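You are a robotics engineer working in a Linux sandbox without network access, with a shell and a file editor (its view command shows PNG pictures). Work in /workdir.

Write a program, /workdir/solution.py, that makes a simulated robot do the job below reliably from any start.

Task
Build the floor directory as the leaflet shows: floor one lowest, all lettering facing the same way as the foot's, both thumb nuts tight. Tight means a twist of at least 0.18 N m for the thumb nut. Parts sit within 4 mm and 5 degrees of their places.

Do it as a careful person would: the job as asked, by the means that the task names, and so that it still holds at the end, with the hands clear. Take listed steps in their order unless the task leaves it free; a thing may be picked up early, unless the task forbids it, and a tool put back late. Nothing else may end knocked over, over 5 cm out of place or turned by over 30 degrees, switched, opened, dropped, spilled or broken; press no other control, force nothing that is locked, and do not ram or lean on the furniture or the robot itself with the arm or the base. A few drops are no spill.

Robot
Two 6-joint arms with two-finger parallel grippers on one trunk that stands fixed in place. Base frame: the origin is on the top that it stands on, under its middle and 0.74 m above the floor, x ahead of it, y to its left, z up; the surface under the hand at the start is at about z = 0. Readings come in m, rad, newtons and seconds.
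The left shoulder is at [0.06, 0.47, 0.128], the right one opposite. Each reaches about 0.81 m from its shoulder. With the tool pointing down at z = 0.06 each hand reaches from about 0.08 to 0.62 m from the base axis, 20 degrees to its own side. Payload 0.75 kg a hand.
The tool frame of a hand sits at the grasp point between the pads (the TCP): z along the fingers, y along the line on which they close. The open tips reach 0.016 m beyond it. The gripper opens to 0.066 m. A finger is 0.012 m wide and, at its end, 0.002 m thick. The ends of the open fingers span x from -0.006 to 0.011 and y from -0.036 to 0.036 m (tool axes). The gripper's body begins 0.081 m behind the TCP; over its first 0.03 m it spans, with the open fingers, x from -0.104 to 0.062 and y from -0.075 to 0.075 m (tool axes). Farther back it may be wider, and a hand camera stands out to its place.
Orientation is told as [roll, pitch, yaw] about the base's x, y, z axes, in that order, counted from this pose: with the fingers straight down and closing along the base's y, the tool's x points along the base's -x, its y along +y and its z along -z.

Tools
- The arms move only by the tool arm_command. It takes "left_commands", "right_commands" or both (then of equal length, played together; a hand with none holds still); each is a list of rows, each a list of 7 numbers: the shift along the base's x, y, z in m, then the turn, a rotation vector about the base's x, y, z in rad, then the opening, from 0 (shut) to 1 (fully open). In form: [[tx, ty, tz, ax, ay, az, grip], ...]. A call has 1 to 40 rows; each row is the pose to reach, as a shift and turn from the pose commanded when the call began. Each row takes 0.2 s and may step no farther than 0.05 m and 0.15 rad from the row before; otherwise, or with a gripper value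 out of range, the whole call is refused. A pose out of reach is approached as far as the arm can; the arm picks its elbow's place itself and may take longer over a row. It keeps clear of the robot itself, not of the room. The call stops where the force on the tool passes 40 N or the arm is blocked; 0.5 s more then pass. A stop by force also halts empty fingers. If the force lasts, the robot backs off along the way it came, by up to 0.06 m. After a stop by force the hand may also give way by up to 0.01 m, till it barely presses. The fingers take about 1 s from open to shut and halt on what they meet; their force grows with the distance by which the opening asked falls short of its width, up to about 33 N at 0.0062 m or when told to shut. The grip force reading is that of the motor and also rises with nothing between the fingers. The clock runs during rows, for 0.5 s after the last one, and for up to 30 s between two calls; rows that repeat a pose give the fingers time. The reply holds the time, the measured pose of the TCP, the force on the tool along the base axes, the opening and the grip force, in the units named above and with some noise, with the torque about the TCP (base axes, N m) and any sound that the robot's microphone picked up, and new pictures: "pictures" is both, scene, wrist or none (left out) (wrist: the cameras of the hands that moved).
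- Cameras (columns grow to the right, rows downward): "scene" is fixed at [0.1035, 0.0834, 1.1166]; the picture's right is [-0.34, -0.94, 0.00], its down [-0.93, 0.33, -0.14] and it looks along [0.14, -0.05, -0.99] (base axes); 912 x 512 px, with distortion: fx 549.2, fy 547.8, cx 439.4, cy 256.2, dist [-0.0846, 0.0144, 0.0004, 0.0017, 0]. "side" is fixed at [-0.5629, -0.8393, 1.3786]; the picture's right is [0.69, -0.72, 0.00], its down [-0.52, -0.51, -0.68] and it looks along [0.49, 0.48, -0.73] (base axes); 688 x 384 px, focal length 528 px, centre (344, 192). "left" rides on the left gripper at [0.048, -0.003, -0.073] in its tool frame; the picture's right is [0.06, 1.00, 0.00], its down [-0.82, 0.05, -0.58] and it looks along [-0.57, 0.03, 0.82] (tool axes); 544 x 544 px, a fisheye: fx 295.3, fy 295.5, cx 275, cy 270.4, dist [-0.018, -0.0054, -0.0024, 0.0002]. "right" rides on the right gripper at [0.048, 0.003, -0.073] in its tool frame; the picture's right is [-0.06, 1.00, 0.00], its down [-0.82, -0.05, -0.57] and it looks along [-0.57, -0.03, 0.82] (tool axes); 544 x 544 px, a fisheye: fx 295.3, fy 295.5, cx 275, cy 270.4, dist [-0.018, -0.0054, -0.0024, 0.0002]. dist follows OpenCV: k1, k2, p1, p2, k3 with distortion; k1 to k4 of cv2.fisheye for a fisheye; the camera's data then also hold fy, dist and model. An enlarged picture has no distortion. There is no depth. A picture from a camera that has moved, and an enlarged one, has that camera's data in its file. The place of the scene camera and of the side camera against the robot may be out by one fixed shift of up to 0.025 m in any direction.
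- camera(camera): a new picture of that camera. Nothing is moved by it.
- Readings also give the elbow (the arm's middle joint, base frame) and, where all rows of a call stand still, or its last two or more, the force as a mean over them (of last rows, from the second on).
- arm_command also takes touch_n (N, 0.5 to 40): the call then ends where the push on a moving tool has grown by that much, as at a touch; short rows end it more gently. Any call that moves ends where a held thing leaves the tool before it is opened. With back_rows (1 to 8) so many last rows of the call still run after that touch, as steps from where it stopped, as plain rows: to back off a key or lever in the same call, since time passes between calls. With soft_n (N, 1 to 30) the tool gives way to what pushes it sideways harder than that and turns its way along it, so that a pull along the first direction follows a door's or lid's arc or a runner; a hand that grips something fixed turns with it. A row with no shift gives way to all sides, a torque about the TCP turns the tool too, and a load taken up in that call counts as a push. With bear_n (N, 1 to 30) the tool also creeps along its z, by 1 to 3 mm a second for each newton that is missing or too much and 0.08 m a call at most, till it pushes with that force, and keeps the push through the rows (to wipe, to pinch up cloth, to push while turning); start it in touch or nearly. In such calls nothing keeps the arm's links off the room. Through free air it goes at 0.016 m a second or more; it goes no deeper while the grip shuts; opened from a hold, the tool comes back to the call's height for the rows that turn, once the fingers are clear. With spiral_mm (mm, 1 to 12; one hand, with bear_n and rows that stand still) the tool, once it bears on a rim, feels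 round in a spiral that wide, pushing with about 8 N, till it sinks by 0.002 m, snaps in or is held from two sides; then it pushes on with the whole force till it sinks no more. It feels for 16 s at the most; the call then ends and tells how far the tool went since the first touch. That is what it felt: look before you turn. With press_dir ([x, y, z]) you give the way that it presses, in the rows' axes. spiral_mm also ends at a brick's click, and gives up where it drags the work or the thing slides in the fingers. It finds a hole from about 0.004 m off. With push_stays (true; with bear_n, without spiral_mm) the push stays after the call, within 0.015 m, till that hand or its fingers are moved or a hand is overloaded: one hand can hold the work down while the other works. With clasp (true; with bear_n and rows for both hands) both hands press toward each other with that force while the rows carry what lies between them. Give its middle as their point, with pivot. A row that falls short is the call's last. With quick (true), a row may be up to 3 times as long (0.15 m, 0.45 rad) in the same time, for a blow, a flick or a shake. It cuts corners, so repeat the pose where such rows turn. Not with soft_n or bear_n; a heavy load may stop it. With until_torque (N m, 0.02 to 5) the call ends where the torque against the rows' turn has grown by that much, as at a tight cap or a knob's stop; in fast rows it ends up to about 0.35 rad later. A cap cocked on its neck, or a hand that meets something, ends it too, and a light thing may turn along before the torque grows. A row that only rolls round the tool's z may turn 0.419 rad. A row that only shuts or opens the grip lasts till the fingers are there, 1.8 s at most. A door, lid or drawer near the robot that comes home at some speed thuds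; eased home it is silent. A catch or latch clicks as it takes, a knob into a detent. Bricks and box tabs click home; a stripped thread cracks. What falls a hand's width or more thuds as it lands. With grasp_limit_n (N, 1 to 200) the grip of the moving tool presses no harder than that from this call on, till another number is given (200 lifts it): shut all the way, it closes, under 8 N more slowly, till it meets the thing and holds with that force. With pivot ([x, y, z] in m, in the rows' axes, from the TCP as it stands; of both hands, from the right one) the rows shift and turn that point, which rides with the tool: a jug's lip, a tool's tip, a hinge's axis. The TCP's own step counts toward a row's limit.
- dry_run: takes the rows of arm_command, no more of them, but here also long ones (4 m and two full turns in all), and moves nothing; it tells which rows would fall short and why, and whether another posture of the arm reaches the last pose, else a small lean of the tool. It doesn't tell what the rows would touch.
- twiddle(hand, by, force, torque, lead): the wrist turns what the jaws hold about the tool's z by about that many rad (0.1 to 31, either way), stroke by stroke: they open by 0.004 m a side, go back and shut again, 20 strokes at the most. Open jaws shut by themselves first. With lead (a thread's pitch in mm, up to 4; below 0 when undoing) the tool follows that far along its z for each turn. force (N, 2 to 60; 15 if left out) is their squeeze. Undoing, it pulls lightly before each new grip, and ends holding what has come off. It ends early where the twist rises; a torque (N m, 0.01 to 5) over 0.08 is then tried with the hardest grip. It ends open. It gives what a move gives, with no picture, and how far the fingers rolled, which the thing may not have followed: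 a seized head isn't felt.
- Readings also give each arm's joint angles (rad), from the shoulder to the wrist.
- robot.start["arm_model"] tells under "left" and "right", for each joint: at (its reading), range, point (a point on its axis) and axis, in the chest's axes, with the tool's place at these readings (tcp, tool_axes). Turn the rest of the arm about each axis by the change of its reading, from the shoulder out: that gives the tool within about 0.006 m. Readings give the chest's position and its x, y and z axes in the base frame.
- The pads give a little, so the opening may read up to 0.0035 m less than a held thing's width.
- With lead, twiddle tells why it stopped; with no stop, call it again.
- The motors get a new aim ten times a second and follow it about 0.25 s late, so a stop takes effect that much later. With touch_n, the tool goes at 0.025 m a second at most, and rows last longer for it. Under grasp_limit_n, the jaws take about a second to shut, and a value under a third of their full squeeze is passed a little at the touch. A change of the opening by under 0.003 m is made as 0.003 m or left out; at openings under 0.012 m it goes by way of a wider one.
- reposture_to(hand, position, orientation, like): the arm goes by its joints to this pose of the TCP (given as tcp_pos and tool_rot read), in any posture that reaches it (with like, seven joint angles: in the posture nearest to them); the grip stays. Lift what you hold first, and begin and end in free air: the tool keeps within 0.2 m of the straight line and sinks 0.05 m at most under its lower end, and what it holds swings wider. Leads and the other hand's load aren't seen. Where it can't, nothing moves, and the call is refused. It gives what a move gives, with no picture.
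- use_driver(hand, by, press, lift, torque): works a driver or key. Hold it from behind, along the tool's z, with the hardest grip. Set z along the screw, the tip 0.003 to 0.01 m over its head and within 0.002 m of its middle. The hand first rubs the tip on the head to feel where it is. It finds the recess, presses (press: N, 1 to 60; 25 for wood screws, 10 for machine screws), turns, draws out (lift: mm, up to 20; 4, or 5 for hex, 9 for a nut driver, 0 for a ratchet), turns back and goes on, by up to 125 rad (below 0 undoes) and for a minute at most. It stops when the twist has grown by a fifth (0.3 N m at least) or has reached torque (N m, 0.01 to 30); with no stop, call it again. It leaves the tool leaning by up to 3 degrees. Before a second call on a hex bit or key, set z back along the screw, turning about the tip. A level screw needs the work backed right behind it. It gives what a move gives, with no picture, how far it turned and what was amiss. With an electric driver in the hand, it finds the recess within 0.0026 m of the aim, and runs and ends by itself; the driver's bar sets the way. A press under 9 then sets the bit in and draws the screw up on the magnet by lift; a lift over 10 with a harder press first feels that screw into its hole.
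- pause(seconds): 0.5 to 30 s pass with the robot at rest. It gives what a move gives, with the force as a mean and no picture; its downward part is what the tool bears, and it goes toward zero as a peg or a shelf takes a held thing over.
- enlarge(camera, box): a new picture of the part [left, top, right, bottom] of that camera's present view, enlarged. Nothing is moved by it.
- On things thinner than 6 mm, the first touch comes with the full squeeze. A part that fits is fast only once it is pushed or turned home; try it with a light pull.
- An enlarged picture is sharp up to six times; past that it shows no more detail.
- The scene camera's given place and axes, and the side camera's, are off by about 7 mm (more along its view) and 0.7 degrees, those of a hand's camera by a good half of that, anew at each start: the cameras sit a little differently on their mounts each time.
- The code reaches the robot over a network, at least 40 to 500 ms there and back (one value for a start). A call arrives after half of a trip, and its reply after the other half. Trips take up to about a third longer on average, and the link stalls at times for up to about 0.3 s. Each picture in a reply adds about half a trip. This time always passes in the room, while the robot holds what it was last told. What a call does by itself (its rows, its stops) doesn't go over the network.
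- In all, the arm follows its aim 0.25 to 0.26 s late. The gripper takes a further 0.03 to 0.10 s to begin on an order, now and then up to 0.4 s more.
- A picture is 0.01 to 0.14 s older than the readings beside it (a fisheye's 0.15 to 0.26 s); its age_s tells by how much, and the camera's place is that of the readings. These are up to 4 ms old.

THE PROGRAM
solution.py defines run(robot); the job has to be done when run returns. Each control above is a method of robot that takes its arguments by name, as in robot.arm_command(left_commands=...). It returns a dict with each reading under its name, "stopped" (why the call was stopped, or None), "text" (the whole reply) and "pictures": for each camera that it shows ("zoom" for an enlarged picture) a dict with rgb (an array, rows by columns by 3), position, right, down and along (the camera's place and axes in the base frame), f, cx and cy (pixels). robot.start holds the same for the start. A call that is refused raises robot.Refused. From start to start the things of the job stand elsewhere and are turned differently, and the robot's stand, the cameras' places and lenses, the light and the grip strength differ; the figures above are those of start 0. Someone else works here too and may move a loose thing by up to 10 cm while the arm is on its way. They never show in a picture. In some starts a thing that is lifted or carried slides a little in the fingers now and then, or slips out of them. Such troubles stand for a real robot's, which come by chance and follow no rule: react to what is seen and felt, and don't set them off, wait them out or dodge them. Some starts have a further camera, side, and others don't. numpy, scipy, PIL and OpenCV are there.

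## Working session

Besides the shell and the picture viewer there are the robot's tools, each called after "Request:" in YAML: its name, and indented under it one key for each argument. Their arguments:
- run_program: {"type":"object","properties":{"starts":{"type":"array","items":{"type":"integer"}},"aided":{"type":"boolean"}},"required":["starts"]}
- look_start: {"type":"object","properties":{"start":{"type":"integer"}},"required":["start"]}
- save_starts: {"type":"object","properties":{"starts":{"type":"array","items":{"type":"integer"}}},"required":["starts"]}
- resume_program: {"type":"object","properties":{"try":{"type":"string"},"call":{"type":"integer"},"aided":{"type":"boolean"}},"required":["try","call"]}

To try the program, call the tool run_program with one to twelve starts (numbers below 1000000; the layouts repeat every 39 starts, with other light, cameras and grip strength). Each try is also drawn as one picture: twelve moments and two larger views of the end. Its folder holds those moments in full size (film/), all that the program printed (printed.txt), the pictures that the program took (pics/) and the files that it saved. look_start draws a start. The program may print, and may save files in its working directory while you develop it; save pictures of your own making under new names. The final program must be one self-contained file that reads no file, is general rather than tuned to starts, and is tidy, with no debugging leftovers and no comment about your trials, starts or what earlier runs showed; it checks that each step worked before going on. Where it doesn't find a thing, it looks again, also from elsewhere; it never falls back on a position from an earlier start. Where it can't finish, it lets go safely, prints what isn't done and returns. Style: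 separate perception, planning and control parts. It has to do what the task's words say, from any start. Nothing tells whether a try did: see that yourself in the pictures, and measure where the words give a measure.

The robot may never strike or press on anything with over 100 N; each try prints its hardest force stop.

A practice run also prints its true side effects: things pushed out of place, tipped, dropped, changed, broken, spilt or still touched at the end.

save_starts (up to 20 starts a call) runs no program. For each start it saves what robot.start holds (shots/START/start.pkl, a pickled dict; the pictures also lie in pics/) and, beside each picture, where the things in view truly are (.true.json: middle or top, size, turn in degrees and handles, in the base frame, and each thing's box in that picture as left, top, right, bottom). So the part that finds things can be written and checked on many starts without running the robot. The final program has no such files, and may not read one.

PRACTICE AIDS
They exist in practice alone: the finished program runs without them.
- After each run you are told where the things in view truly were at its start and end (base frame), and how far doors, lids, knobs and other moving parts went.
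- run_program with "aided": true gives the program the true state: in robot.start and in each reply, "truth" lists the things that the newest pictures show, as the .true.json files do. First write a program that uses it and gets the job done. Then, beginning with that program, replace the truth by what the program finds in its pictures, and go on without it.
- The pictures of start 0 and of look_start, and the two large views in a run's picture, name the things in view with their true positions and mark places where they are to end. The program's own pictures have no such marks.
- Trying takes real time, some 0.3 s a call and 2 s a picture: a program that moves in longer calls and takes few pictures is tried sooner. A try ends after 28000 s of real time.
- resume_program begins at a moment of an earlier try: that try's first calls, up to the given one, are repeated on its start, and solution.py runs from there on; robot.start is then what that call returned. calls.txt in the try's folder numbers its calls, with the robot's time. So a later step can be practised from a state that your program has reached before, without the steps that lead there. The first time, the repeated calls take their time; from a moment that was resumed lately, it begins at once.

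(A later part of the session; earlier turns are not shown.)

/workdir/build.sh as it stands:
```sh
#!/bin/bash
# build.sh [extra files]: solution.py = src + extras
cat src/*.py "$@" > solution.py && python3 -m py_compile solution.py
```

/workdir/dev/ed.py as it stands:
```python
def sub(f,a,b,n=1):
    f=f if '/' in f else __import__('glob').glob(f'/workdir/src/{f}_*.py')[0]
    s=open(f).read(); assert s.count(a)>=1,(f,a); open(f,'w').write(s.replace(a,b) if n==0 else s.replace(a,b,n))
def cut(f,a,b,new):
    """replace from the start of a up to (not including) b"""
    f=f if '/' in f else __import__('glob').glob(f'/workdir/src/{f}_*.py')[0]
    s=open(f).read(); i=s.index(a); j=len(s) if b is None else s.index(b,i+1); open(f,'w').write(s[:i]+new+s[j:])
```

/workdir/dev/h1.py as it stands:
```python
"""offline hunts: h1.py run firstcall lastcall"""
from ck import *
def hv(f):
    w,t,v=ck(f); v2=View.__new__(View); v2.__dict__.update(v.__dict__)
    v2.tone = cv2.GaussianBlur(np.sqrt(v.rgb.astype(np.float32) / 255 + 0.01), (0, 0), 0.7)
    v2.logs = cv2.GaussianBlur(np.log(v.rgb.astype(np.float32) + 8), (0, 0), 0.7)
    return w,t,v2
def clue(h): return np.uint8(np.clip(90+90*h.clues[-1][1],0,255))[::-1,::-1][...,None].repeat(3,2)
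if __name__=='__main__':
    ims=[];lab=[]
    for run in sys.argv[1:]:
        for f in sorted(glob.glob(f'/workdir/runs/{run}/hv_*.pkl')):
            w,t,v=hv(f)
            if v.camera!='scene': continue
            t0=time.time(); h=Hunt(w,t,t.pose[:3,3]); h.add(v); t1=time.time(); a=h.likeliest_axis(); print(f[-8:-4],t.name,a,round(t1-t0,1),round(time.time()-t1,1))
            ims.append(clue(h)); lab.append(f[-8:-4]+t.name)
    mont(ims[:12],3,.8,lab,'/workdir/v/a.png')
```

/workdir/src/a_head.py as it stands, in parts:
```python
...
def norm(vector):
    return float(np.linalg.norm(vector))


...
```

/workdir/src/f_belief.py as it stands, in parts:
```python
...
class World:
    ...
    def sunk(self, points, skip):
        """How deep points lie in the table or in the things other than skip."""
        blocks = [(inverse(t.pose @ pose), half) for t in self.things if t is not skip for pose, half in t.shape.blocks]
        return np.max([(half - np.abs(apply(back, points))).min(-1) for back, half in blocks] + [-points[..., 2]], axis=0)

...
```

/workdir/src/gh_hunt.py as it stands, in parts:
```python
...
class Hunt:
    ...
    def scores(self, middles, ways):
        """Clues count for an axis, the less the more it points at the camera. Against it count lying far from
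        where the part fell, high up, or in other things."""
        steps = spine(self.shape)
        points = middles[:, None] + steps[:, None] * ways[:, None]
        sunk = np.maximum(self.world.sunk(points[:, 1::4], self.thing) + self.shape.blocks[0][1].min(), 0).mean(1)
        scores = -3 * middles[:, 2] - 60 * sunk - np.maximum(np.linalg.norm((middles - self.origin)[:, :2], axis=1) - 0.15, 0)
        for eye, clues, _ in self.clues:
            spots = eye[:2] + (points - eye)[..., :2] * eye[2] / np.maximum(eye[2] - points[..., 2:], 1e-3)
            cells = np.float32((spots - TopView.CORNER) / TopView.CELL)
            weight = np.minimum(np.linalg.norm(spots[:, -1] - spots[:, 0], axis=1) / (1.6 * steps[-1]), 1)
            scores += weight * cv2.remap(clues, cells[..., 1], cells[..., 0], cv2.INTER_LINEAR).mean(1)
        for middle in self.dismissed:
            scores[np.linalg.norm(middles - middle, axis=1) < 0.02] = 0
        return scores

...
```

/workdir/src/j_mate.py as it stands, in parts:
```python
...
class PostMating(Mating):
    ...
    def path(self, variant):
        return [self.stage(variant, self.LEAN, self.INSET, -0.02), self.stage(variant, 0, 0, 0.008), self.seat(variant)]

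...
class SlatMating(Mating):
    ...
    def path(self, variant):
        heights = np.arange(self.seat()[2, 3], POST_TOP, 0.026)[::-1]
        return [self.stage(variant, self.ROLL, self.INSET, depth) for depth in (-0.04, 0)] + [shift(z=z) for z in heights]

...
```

View /workdir/runs/030_start140/film.png

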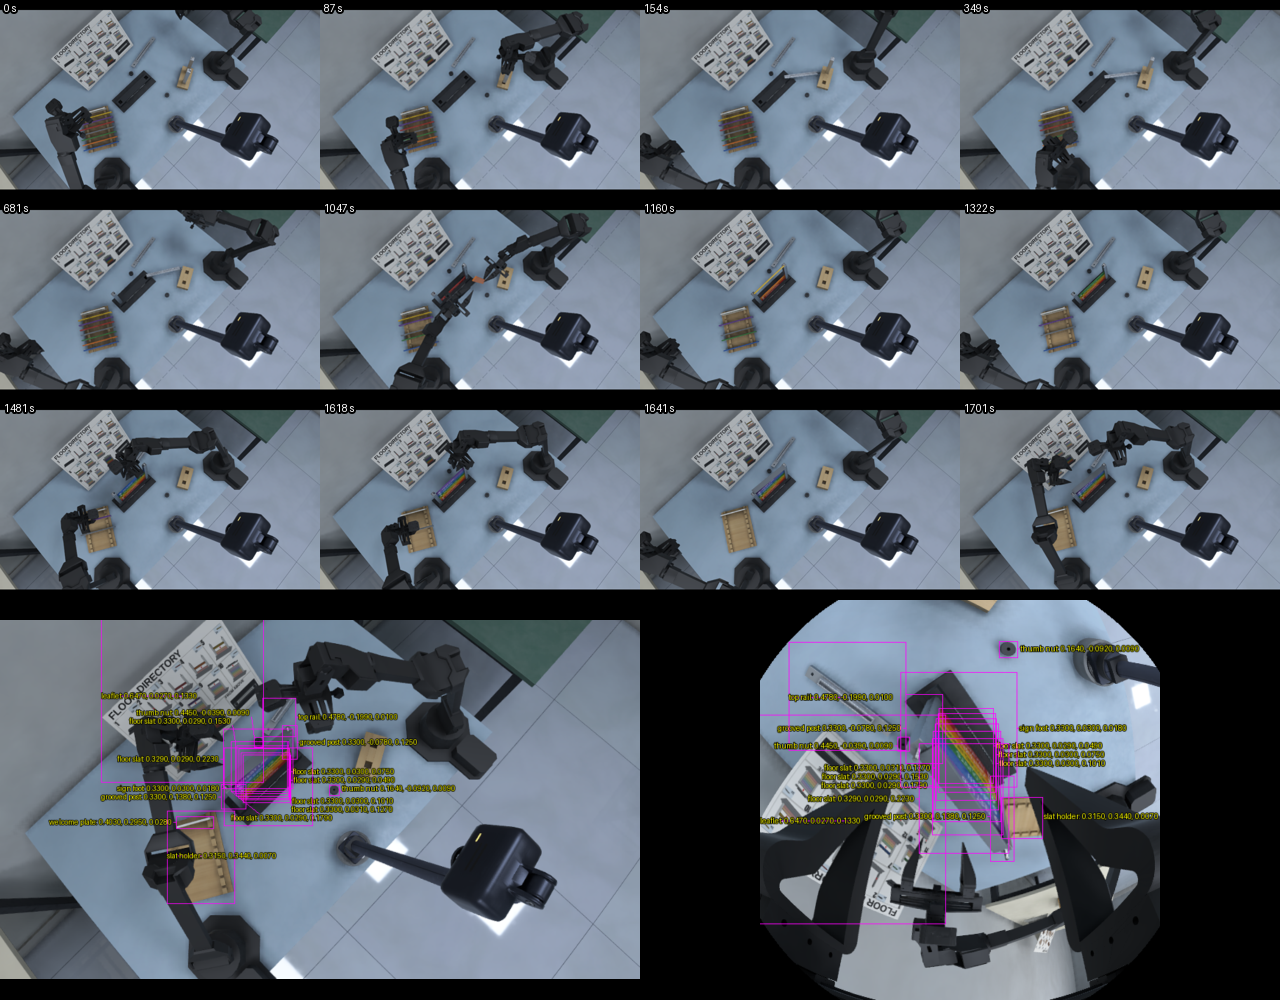

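```bash
cd /workdir && grep -n "def sunk" -A16 src/f_belief.py; cat dev/h2.py; ls runs/030_start140 | grep "h[vc]_08"; grep -v " fit " runs/030_start140/log.txt | grep "TRACKED\|CLOSE_ON\|TROUBLE\|STOP" | cut -c1-200 | awk '$1>690'; cat src/g_survey.py | sed -n 1,230p
```

```text
179:    def sunk(self, points, skip):
180-        """How deep points lie in the table or in the things other than skip."""
181-        blocks = [(inverse(t.pose @ pose), half) for t in self.things if t is not skip for pose, half in t.shape.blocks]
182-        return np.max([(half - np.abs(apply(back, points))).min(-1) for back, half in blocks] + [-points[..., 2]], axis=0)
183-
184-    def arm_balls(self, hand, joints=None, gap=None):
185-        limb = self.limbs[hand]
186-        tool, points, _ = arm_chain(hand, limb.joints if joints is None else joints)
187-        return np.vstack([moved_balls(tool, hand_balls(limb.gap if gap is None else gap)), link_balls(points)])
188-
189-    def screen(self, camera, skip):
190-        """A test of which points, in a camera's frame, lie behind the arms or behind things not in skip."""
191-        pose = self.cameras[camera].pose
192-        shapes = [(thing.shape, thing.pose, -0.0002) for thing in self.things if thing not in skip]
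193-        shapes += [(finger_shape(round(self.limbs[h].gap, 3)), self.tools[h].pose, 0.0008) for h in HANDS]
194-        balls = np.vstack([self.arm_balls(h)[FINGERS + len(HAND_BALLS) * (h == camera):] for h in HANDS])
195-        shapes = [(shape, inverse(where) @ pose, grow) for shape, where, grow in shapes]
"""offline hunts: h2.py run call call ... (hv and hc files)"""
from h1 import *
h=None
for n in sys.argv[2:]:
    f=glob.glob(f'/workdir/runs/{sys.argv[1]}/h[vc]_{int(n):04d}.pkl')[0]; w,t,v=hv(f)
    h=h or Hunt(w,t,t.pose[:3,3]); h.world,h.thing=w,t
    (h.add if '/hv_' in f else h.add_close_up)(v)
    if '/hv_' in f: t0=time.time(); a=h.likeliest_axis(); print(n,v.camera,a and (a[0]*1e3,a[1].round(2),h.scores(a[0][None],a[1][None])),round(time.time()-t0,1))
if h.close_ups:
    R=sorted(((h.merit(*r),r) for r in map(h.fits_from,h.poses(*a))),key=lambda x:-x[0])
    for m,(F,p) in R[:4]: print(round(m),[(f.count,round(f.match,2)) for f in F],apply(p,middle_of(t.shape))*1e3,p[2,:3].round(2))
    ims=[]
    for v,c,hid in h.close_ups[-2:]:
        im=canvas(v); dots(im,Fit.outline(v,t.shape,inverse(c)@R[0][1][1],hid,7)[1],1,(0,255,0)); ims.append(im)
    mont(ims,2,1,None,'/workdir/v/a.png')
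hc_0867.pkl
hc_0870.pkl
hc_0880.pkl
hc_0883.pkl
hc_0888.pkl
hc_0891.pkl
hv_0862.pkl
hv_0864.pkl
hv_0866.pkl
hv_0869.pkl
hv_0872.pkl
hv_0877.pkl
hv_0879.pkl
hv_0882.pkl
hv_0885.pkl
hv_0887.pkl
hv_0890.pkl
 695 1349.8 TROUBLE dropped ['fit', 'work', 'go', 'travel', 'follow', '_send2']
 710 1376.0  TRACKED True blue [393.1 202.5   8. ] up [-0.01, 0.94, 0.34] yaw -169 [('floor slat', [391.0, 204.0, 7.0], [208.0, 6.0, 26.0], -168.0)]
 710 1376.0 CLOSE_ON left blue pad[-86.    2.3  13. ] z[0.0, -1.0, 0.0] x[-1.0, 0.0, 0.0]
 723 1405.7 CLOSE_ON right blue pad[-17.2   0.   14. ] z[-0.5, 0.0, -0.87] x[0.9, 0.0, -0.5]
 759 1464.8 CLOSE_ON left purple pad[ 8.6  0.  14. ] z[0.34, 0.0, -0.94] x[-0.9, 0.0, -0.3]
 773 1490.9 TROUBLE dropped ['fit', 'work', 'go', 'travel', 'follow', '_send2']
 792 1520.0  TRACKED True purple [416.9 165.    9.5] up [0.03, -1.0, -0.08] yaw -103 [('floor slat', [415.0, 167.0, 7.0], [208.0, 6.0, 26.0], -103.0)]
 792 1520.0 CLOSE_ON left purple pad[ 0.  -2.3 13. ] z[0.34, 0.94, 0.0] x[-0.9, 0.3, 0.0]
 802 1538.2 CLOSE_ON right purple pad[51.6  0.  14. ] z[-0.34, 0.0, -0.94] x[-0.9, 0.0, 0.3]
 840 1601.8 CLOSE_ON left grey pad[ 0.  0. 14.] z[0.34, 0.0, -0.94] x[-0.9, 0.0, -0.3]
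 854 1630.5 TROUBLE dropped ['fit', 'work', 'go', 'travel', 'follow', '_send2']
 870 1656.8  TRACKED True rail [ 476.7 -200.5   12.5] up [0.0, 0.06, 1.0] yaw -79 [('top rail', [478.0, -199.0, 10.0], [252.0, 26.0, 20.0], 102.0)]
 883 1683.0  TRACKED False grey [410.9   5.3  12.2] up [0.06, 0.0, 1.0] yaw 89 []
 891 1700.0  TRACKED False grey [366.3  31.6 139.3] up [-0.49, 0.0, 0.87] yaw 72 []
# ======================================================================================================
# Perception: finding and telling apart the things of the job
# ======================================================================================================

ON_TABLE = spread((40, 40, 0.4), (0.1, 0.1, 10))
SOUGHT = {"foot": (FOOT, dark), "rack": (FULL_RACK, wooden), "holder": (FULL_HOLDER, wooden), "rail": (RAIL, None),
          "first nut": (NUT, dark), "second nut": (NUT, dark)}
BOARD_COLOURS = {"red": (0.06, -0.86, -1.03), "orange": (0.31, -0.28, -0.95), "yellow": (0.27, 0.0, -1.0),
                 "green": (-0.63, -0.25, -0.8), "blue": (-0.66, -0.48, -0.13), "purple": (-0.33, -0.74, -0.27),
                 "grey": (-0.2, -0.27, -0.32), "plate": (0.38, 0.27, 0.17)}
QUARTERS = [flat_pose(0, 0, quarter * np.pi / 2) for quarter in range(4)]


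def colour_gap(colours, name):
    """How far colours are from a board's; brightness counts half."""
    off = colours - BOARD_COLOURS[name]
    return np.linalg.norm(off - 0.5 * off.mean(-1, keepdims=True), axis=-1)


class Survey:
    """Finds the things on the table, and finds them again when they are not where they were."""

    def __init__(self, world, eyes):
        self.world, self.eyes, self.card = world, eyes, CardSearch()
        self.anchored, self.votes = set(), {}

    def missing(self):
        return [name for name in SOUGHT if not self.world.thing(name)]

    def study(self, view):
        """Check the known things in a picture and search it for the missing ones.
        A camera's pictures count once it has seen the foot, which can't be taken for anything else."""
        for name in SOUGHT:
            if self.world.thing(name):
                found = self.confirm(view, self.world.thing(name))
            else:
                found = self.discover(view, name)
            if name == "foot":
                if not found and view.camera not in self.anchored:
                    return
                self.anchored.add(view.camera)
                self.place_leaflet(view)

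    def confirm(self, view, thing):
        found = self.eyes.sight(view, thing, loaded=True)
        self.votes[thing.name] += {True: 1, None: 0, False: -1}[found]
        twin = any(t is not thing and t.shape is thing.shape and norm(t.pose[:2, 3] - thing.pose[:2, 3]) < 0.02
                   for t in self.world.things)
        if twin or self.votes[thing.name] <= 0:
            self.world.things = [other for other in self.world.things if not other.rides_on(thing)]
        return found

    def discover(self, view, name):
        shape, tint = SOUGHT[name]
        poses = self.seek(view, shape, tint)
        if not poses:
            return False
        pose = poses[0] if np.sin(yaw_of(poses[0])) < 0 else poses[0] @ flat_pose(0, 0, np.pi)
        if name == "rack":
            options = [pose @ shift(y=0.03 * step) for step in (-1, 0, 1)]
            (mismatch, order), pose = min(((self.board_order(view, option), option) for option in options), key=lambda o: o[0])
            if mismatch > 0.35:
                return False
        thing = self.world.add(name, RACK if name == "rack" else shape, None, pose, ON_TABLE)
        if name == "rack":
            for board, y in zip(order, RACK_SLOTS):
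                self.world.add(board, PLATE if board == "plate" else SLAT, thing, shift(0, y, RACK_FLOOR),
                               spread((1.5, 0.7, 0.2), (2, 0.1, 0.4)))
        self.votes[name] = 1
        return self.eyes.sight(view, thing, loaded=True, doubt=self.nearby(view))

    def place_leaflet(self, view):
        if view.camera in HANDS:
            self.card.add(view, self.world.cameras[view.camera].pose)
        if self.card.best() is not None:
            leaflet = self.world.thing("leaflet") or self.world.add("leaflet", LEAFLET, None, np.eye(4), np.zeros(6))
            leaflet.local = self.card.best()

    def nearby(self, view):
        """How far a shape may truly lie from the spot at which it matched a view from above."""
        return spread(4, 1.5) if view.camera in self.anchored else spread((7, 7, 15), 3)

    def seek(self, view, shape, tint, rests=(np.eye(4),), skip=(), around=None, reach=0.14):
        """The poses in which a shape is seen resting on the table, the best first."""
        camera, hidden = self.world.cameras[view.camera].pose, self.world.screen(view.camera, skip)
        top = TopView(view, camera, hidden)
        allowed = top.shown & top.free
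        for thing in self.world.standing():
            if thing not in skip:
                allowed &= footprint_gap(thing, top.grid) > 0.008
        if around is not None:
            allowed &= np.linalg.norm(top.grid - around[:2], axis=-1) < reach
        doubt, found = np.diag(self.nearby(view) ** 2), []
        for pose in (pose for rest in rests for pose in top.candidates(shape, rest, tint, allowed, 4)):
            fit = Fit(view, shape, inverse(camera) @ pose, doubt, hidden, starts=12, spacing=3)
            whole = len(Fit.outline(view, shape, fit.pose, None, 3)[0])
            if fit.count > max(13, 0.6 * whole) and fit.match > 0.7 and view.shows(fit.pose[:3, 3], 25):
                found.append((fit.score * fit.match, pose))
        return [pose for _, pose in sorted(found, key=lambda item: -item[0])]

    def find_posts(self, view):
        """Find how each post leans in the holder, and which way its groove faces; False if one isn't seen."""
        holder, socket = self.world.thing("holder"), shift(z=(HOLDER_TOP - HOLDER_FLOOR) / 2)
        holder.shape, posts = HOLDER, []
        for name, x in (("first post", -HOLDER_X), ("second post", HOLDER_X)):
            posts.append(self.world.thing(name) or self.world.add(name, POST, None, np.eye(4), np.zeros(6)))
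            posts[-1].attach(holder, shift(x, 0, HOLDER_FLOOR), spread((0.7, 0.7, 0.3), (0.9, 0.9, 2)), socket)
        leans = [pivoted(np.eye(4), socket[:3, 3], (x * DEG, y * DEG, 0)) for x in (0, -4, 4) for y in (0, -4, 4)]
        for post in posts:
            post.reframe(self.eyes.likeliest(view, post, [lean @ quarter for lean in leans for quarter in QUARTERS]))
        return all(self.eyes.sight(view, post, least=0.7) for post in posts)

    def orient(self, view, thing):
        """Settle by a close picture which way round a thing lies. True if that is not as it was believed."""
        turned = np.eye(4)
        if thing.shape is POST:
            ends = np.eye(4), frame(rot_x(np.pi), POST_LENGTH * EZ)
            turned = self.eyes.likeliest(view, thing, [end @ quarter for end in ends for quarter in QUARTERS])
        elif thing.shape in LETTERING:
            turned = lettered_way(self.world, view, thing)
        thing.reframe(turned)
        self.eyes.sight(view, thing)
        return not np.allclose(turned, np.eye(4))

    def lose(self, thing, origin):
        """A dropped part is kept under the table's top, out of everything's way, until it is found."""
        thing.attach(None, shift(*origin[:2], -0.5), np.zeros(6))

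    def astray(self):
        return [thing for thing in self.world.standing() if thing.pose[2, 3] < -0.1]

    def follow_moves(self, view):
        """Check the things on the table. A part that is gone counts as lost; the foot, the rack and the holder
        are followed, and those of them that are still missed are given."""
        things = [thing for thing in self.world.standing() if thing.shape is not LEAFLET and thing not in self.astray()]
        gone = [thing for thing in things if self.eyes.sight(view, thing, loaded=True) is False]
        for part in gone:
            if part.shape in LOOSE_PARTS:
                self.lose(part, part.pose[:3, 3])
        return [thing for thing in gone if thing.shape not in LOOSE_PARTS and not self.relocate(view, thing, 0.14)]

    def relocate(self, view, thing, reach):
        """Search a picture for a support that was moved over the table with all that sits on it."""
        pose, was, riders = thing.pose, thing.attachment(), self.world.riders(thing)
        for found in self.seek(view, self.world.loaded_shape(thing), SOUGHT[thing.name][1], QUARTERS[::2], riders, pose[:3, 3], reach):
            if found[:3, 0] @ pose[:3, 0] > 0:
                thing.attach(None, found, ON_TABLE)
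                if thing.shape is RACK:
                    thing.local = thing.local @ self.slots_off(view, thing)
                if self.eyes.sight(view, thing, loaded=True, doubt=self.nearby(view)):
                    return True
                thing.attach(*was)
        return False

    def slots_off(self, view, rack):
        """The shift of the rack, by whole slots, at which its boards' colours match best."""
        table, boards = self.table_colour(view), self.world.riders(rack)[1:]
        moves = [shift(y=0.03 * step) for step in (0, -1, 1, -2, 2, -3, 3)]
        if len(boards) < 3:
            return moves[0]
        mismatch = [[self.colour_off(view, table, board.name, rack.pose @ move @ board.local) for board in boards] for move in moves]
        return moves[int(np.argmin(np.minimum(mismatch, 0.5).mean(1) + 0.05 * (np.arange(len(moves)) > 0)))]

    def table_colour(self, view):
        return table_colour(view, self.world.cameras[view.camera].pose, self.world.screen(view.camera, ()))

    def colour_off(self, view, table, name, pose):
        """How far the colour along the top of a board at this pose is from that of the named board."""
        back, height = inverse(self.world.cameras[view.camera].pose), PLATE_HEIGHT if name == "plate" else SLAT_HEIGHT
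        hidden, least = self.world.screen(view.camera, self.world.things), 9.0
        for across in (-0.003, 0, 0.003):
            seen = apply(back @ pose, along_x(np.linspace(-0.07, 0.07, 15), across, height))
            seen = seen[view.shows(seen) & ~hidden(seen)]
            if len(seen) > 4:
                least = min(least, float(colour_gap(np.median(view.colours(seen), 0) - table, name)))
        return least

    def board_order(self, view, rack):
        """Which board stands in which slot of a rack at this pose, and the worst mismatch of a colour."""
        table, names = self.table_colour(view), list(BOARD_COLOURS)
        costs = np.array([[self.colour_off(view, table, name, rack @ shift(0, y, RACK_FLOOR)) for name in names] for y in RACK_SLOTS])
        slots, numbers = linear_sum_assignment(costs ** 2)
        return costs[slots, numbers].max(), [names[number] for number in numbers]


def middle_of(shape):
    return shape.blocks[0][0][:3, 3]


def footprint_gap(thing, spots):
    """How far spots on the table lie outside the rectangle that a thing covers."""
    corners = np.vstack([apply(thing.pose @ pose, half * BOX_CORNERS) for pose, half in thing.shape.blocks])[:, :2]
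    axes = rot_z(yaw_of(thing.pose))[:2, :2]
    low, high, spots = (corners @ axes).min(0), (corners @ axes).max(0), np.asarray(spots)[..., :2] @ axes
    return np.linalg.norm(np.maximum(np.maximum(low - spots, spots - high), 0), axis=-1)


# The lettered face of a thing: its y, its height, and patches (x from, x to, z from, z to, in mm); the last is bare.
LETTERING = {SLAT: (-THICKNESS / 2, SLAT_HEIGHT, [(-87, -76, 9, 20), (-60, -25, 9, 18), (-71, -66, 10, 20)]),
             PLATE: (-THICKNESS / 2, PLATE_HEIGHT, [(-55, -20, 29, 34), (-55, -20, 11, 16)]),
             FOOT: (-0.02, None, [(-60, 60, 18, 26), (90, 120, 18, 26)])}


def lettered_way(world, view, thing):
    """The turn of a thing's frame that agrees with the lettering in a picture, or with a bare face."""
    _, height, patches = LETTERING[thing.shape]
    turns = QUARTERS[::2]
    turns += [turned @ frame(rot_y(np.pi), height * EZ) for turned in turns if height]
    inks = np.array([[ink(world, view, thing, turned, patch) for patch in patches] for turned in turns])
    for turned, values in zip(turns, inks):
        if values[:-1].min() > np.maximum(0.08, 2.2 * values[-1]):
            return turned
    return turns[int(inks[::2].max() < 0.06)]


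def ink(world, view, thing, turned, patch):
    """The contrast of fine strokes in a patch of the lettered face, were the thing turned so; nan if it is not seen."""
    x, z = np.meshgrid(np.arange(patch[0] - 3, patch[1] + 3, 0.5) * MM, np.arange(*patch[2:]) * MM)
    pose = inverse(world.cameras[view.camera].pose) @ thing.pose @ turned
    seen = apply(pose, np.dstack([x, np.full(x.shape, LETTERING[thing.shape][0]), z]))
    points = seen.reshape(-1, 3)[::7]
    clear = view.shows(points) & ~world.screen(view.camera, [thing])(points)
    coarse = np.linalg.norm(points, axis=1).mean() > 0.0011 * view.focal[0]
    if coarse or clear.mean() < 0.9 or pose[:3, 1] @ unit(points.mean(0)) < 0.45:
        return np.nan
    colours = view.colours(seen)
    strokes = cv2.blur(colours, (3, 1)) - cv2.blur(colours, (13, 1))
    return np.linalg.norm(strokes[:, 6:-6], axis=-1).mean()
```

```bash
cd /workdir && python3 - <<'E'
import sys; sys.path.insert(0,'dev')
from ed import *
sub('gh','''        where the part fell, high up, or in other things."""''','''        where the part fell, high up, in other things, or with an end in the air."""''')
sub('gh','''        sunk = np.maximum(self.world.sunk(points[:, 1::4], self.thing) + self.shape.blocks[0][1].min(), 0).mean(1)
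        scores = -3 * middles[:, 2] - 60 * sunk - np.maximum(np.linalg.norm((middles - self.origin)[:, :2], axis=1) - 0.15, 0)
''','''        sunk = self.world.sunk(points[:, ::2], self.thing) + self.shape.blocks[0][1].min()
        afloat = np.maximum(-0.01 - sunk.reshape(-1, 2, 4).max(2), 0).sum(1)
        far = np.maximum(np.linalg.norm((middles - self.origin)[:, :2], axis=1) - 0.15, 0)
        scores = -middles[:, 2] - 60 * np.maximum(sunk, 0).mean(1) - 10 * afloat - far
''')
E
./build.sh; cd dev; python3 h2.py 030_start140 872 877 879 882 885 887 890; python3 - <<'E'
import sys; sys.path.insert(0,'/workdir')
import cv2,numpy as np
ims=[cv2.imread(f'/workdir/runs/030_start140/h_{n:04d}.png') for n in (872,877,879,882,885,887)]
print(ims[0].shape)
cv2.imwrite('/workdir/v/a.png',np.vstack([np.hstack(ims[:2]),np.hstack(ims[2:4]),np.hstack(ims[4:])]))
E
```

```text
872 scene (array([413.0129,  11.2556,   3.2651]), array([ 0.08,  1.  , -0.  ]), array([1.0615])) 1.9
877 left (array([411.1618,   5.3717,  11.8285]), array([0.02, 1.  , 0.06]), array([1.1228])) 2.0
879 left (array([316.2902,  50.9297, 167.1158]), array([-0.2 , -0.69, -0.69]), array([1.2673])) 1.9
882 left (array([315.4694,  50.2616, 166.4884]), array([-0.23, -0.7 , -0.67]), array([1.2696])) 1.6
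885 right (array([342.8894,  25.0754, 190.4435]), array([-0.25, -0.81,  0.54]), array([1.7967])) 1.9
887 left (array([329.4257,  29.296 , 221.2374]), array([0.14, 0.99, 0.07]), array([2.4909])) 2.3
890 left (array([310.5827,  38.7713, 154.0652]), array([0.23, 0.38, 0.9 ]), array([2.0152])) 2.1
(340, 528, 3)
```

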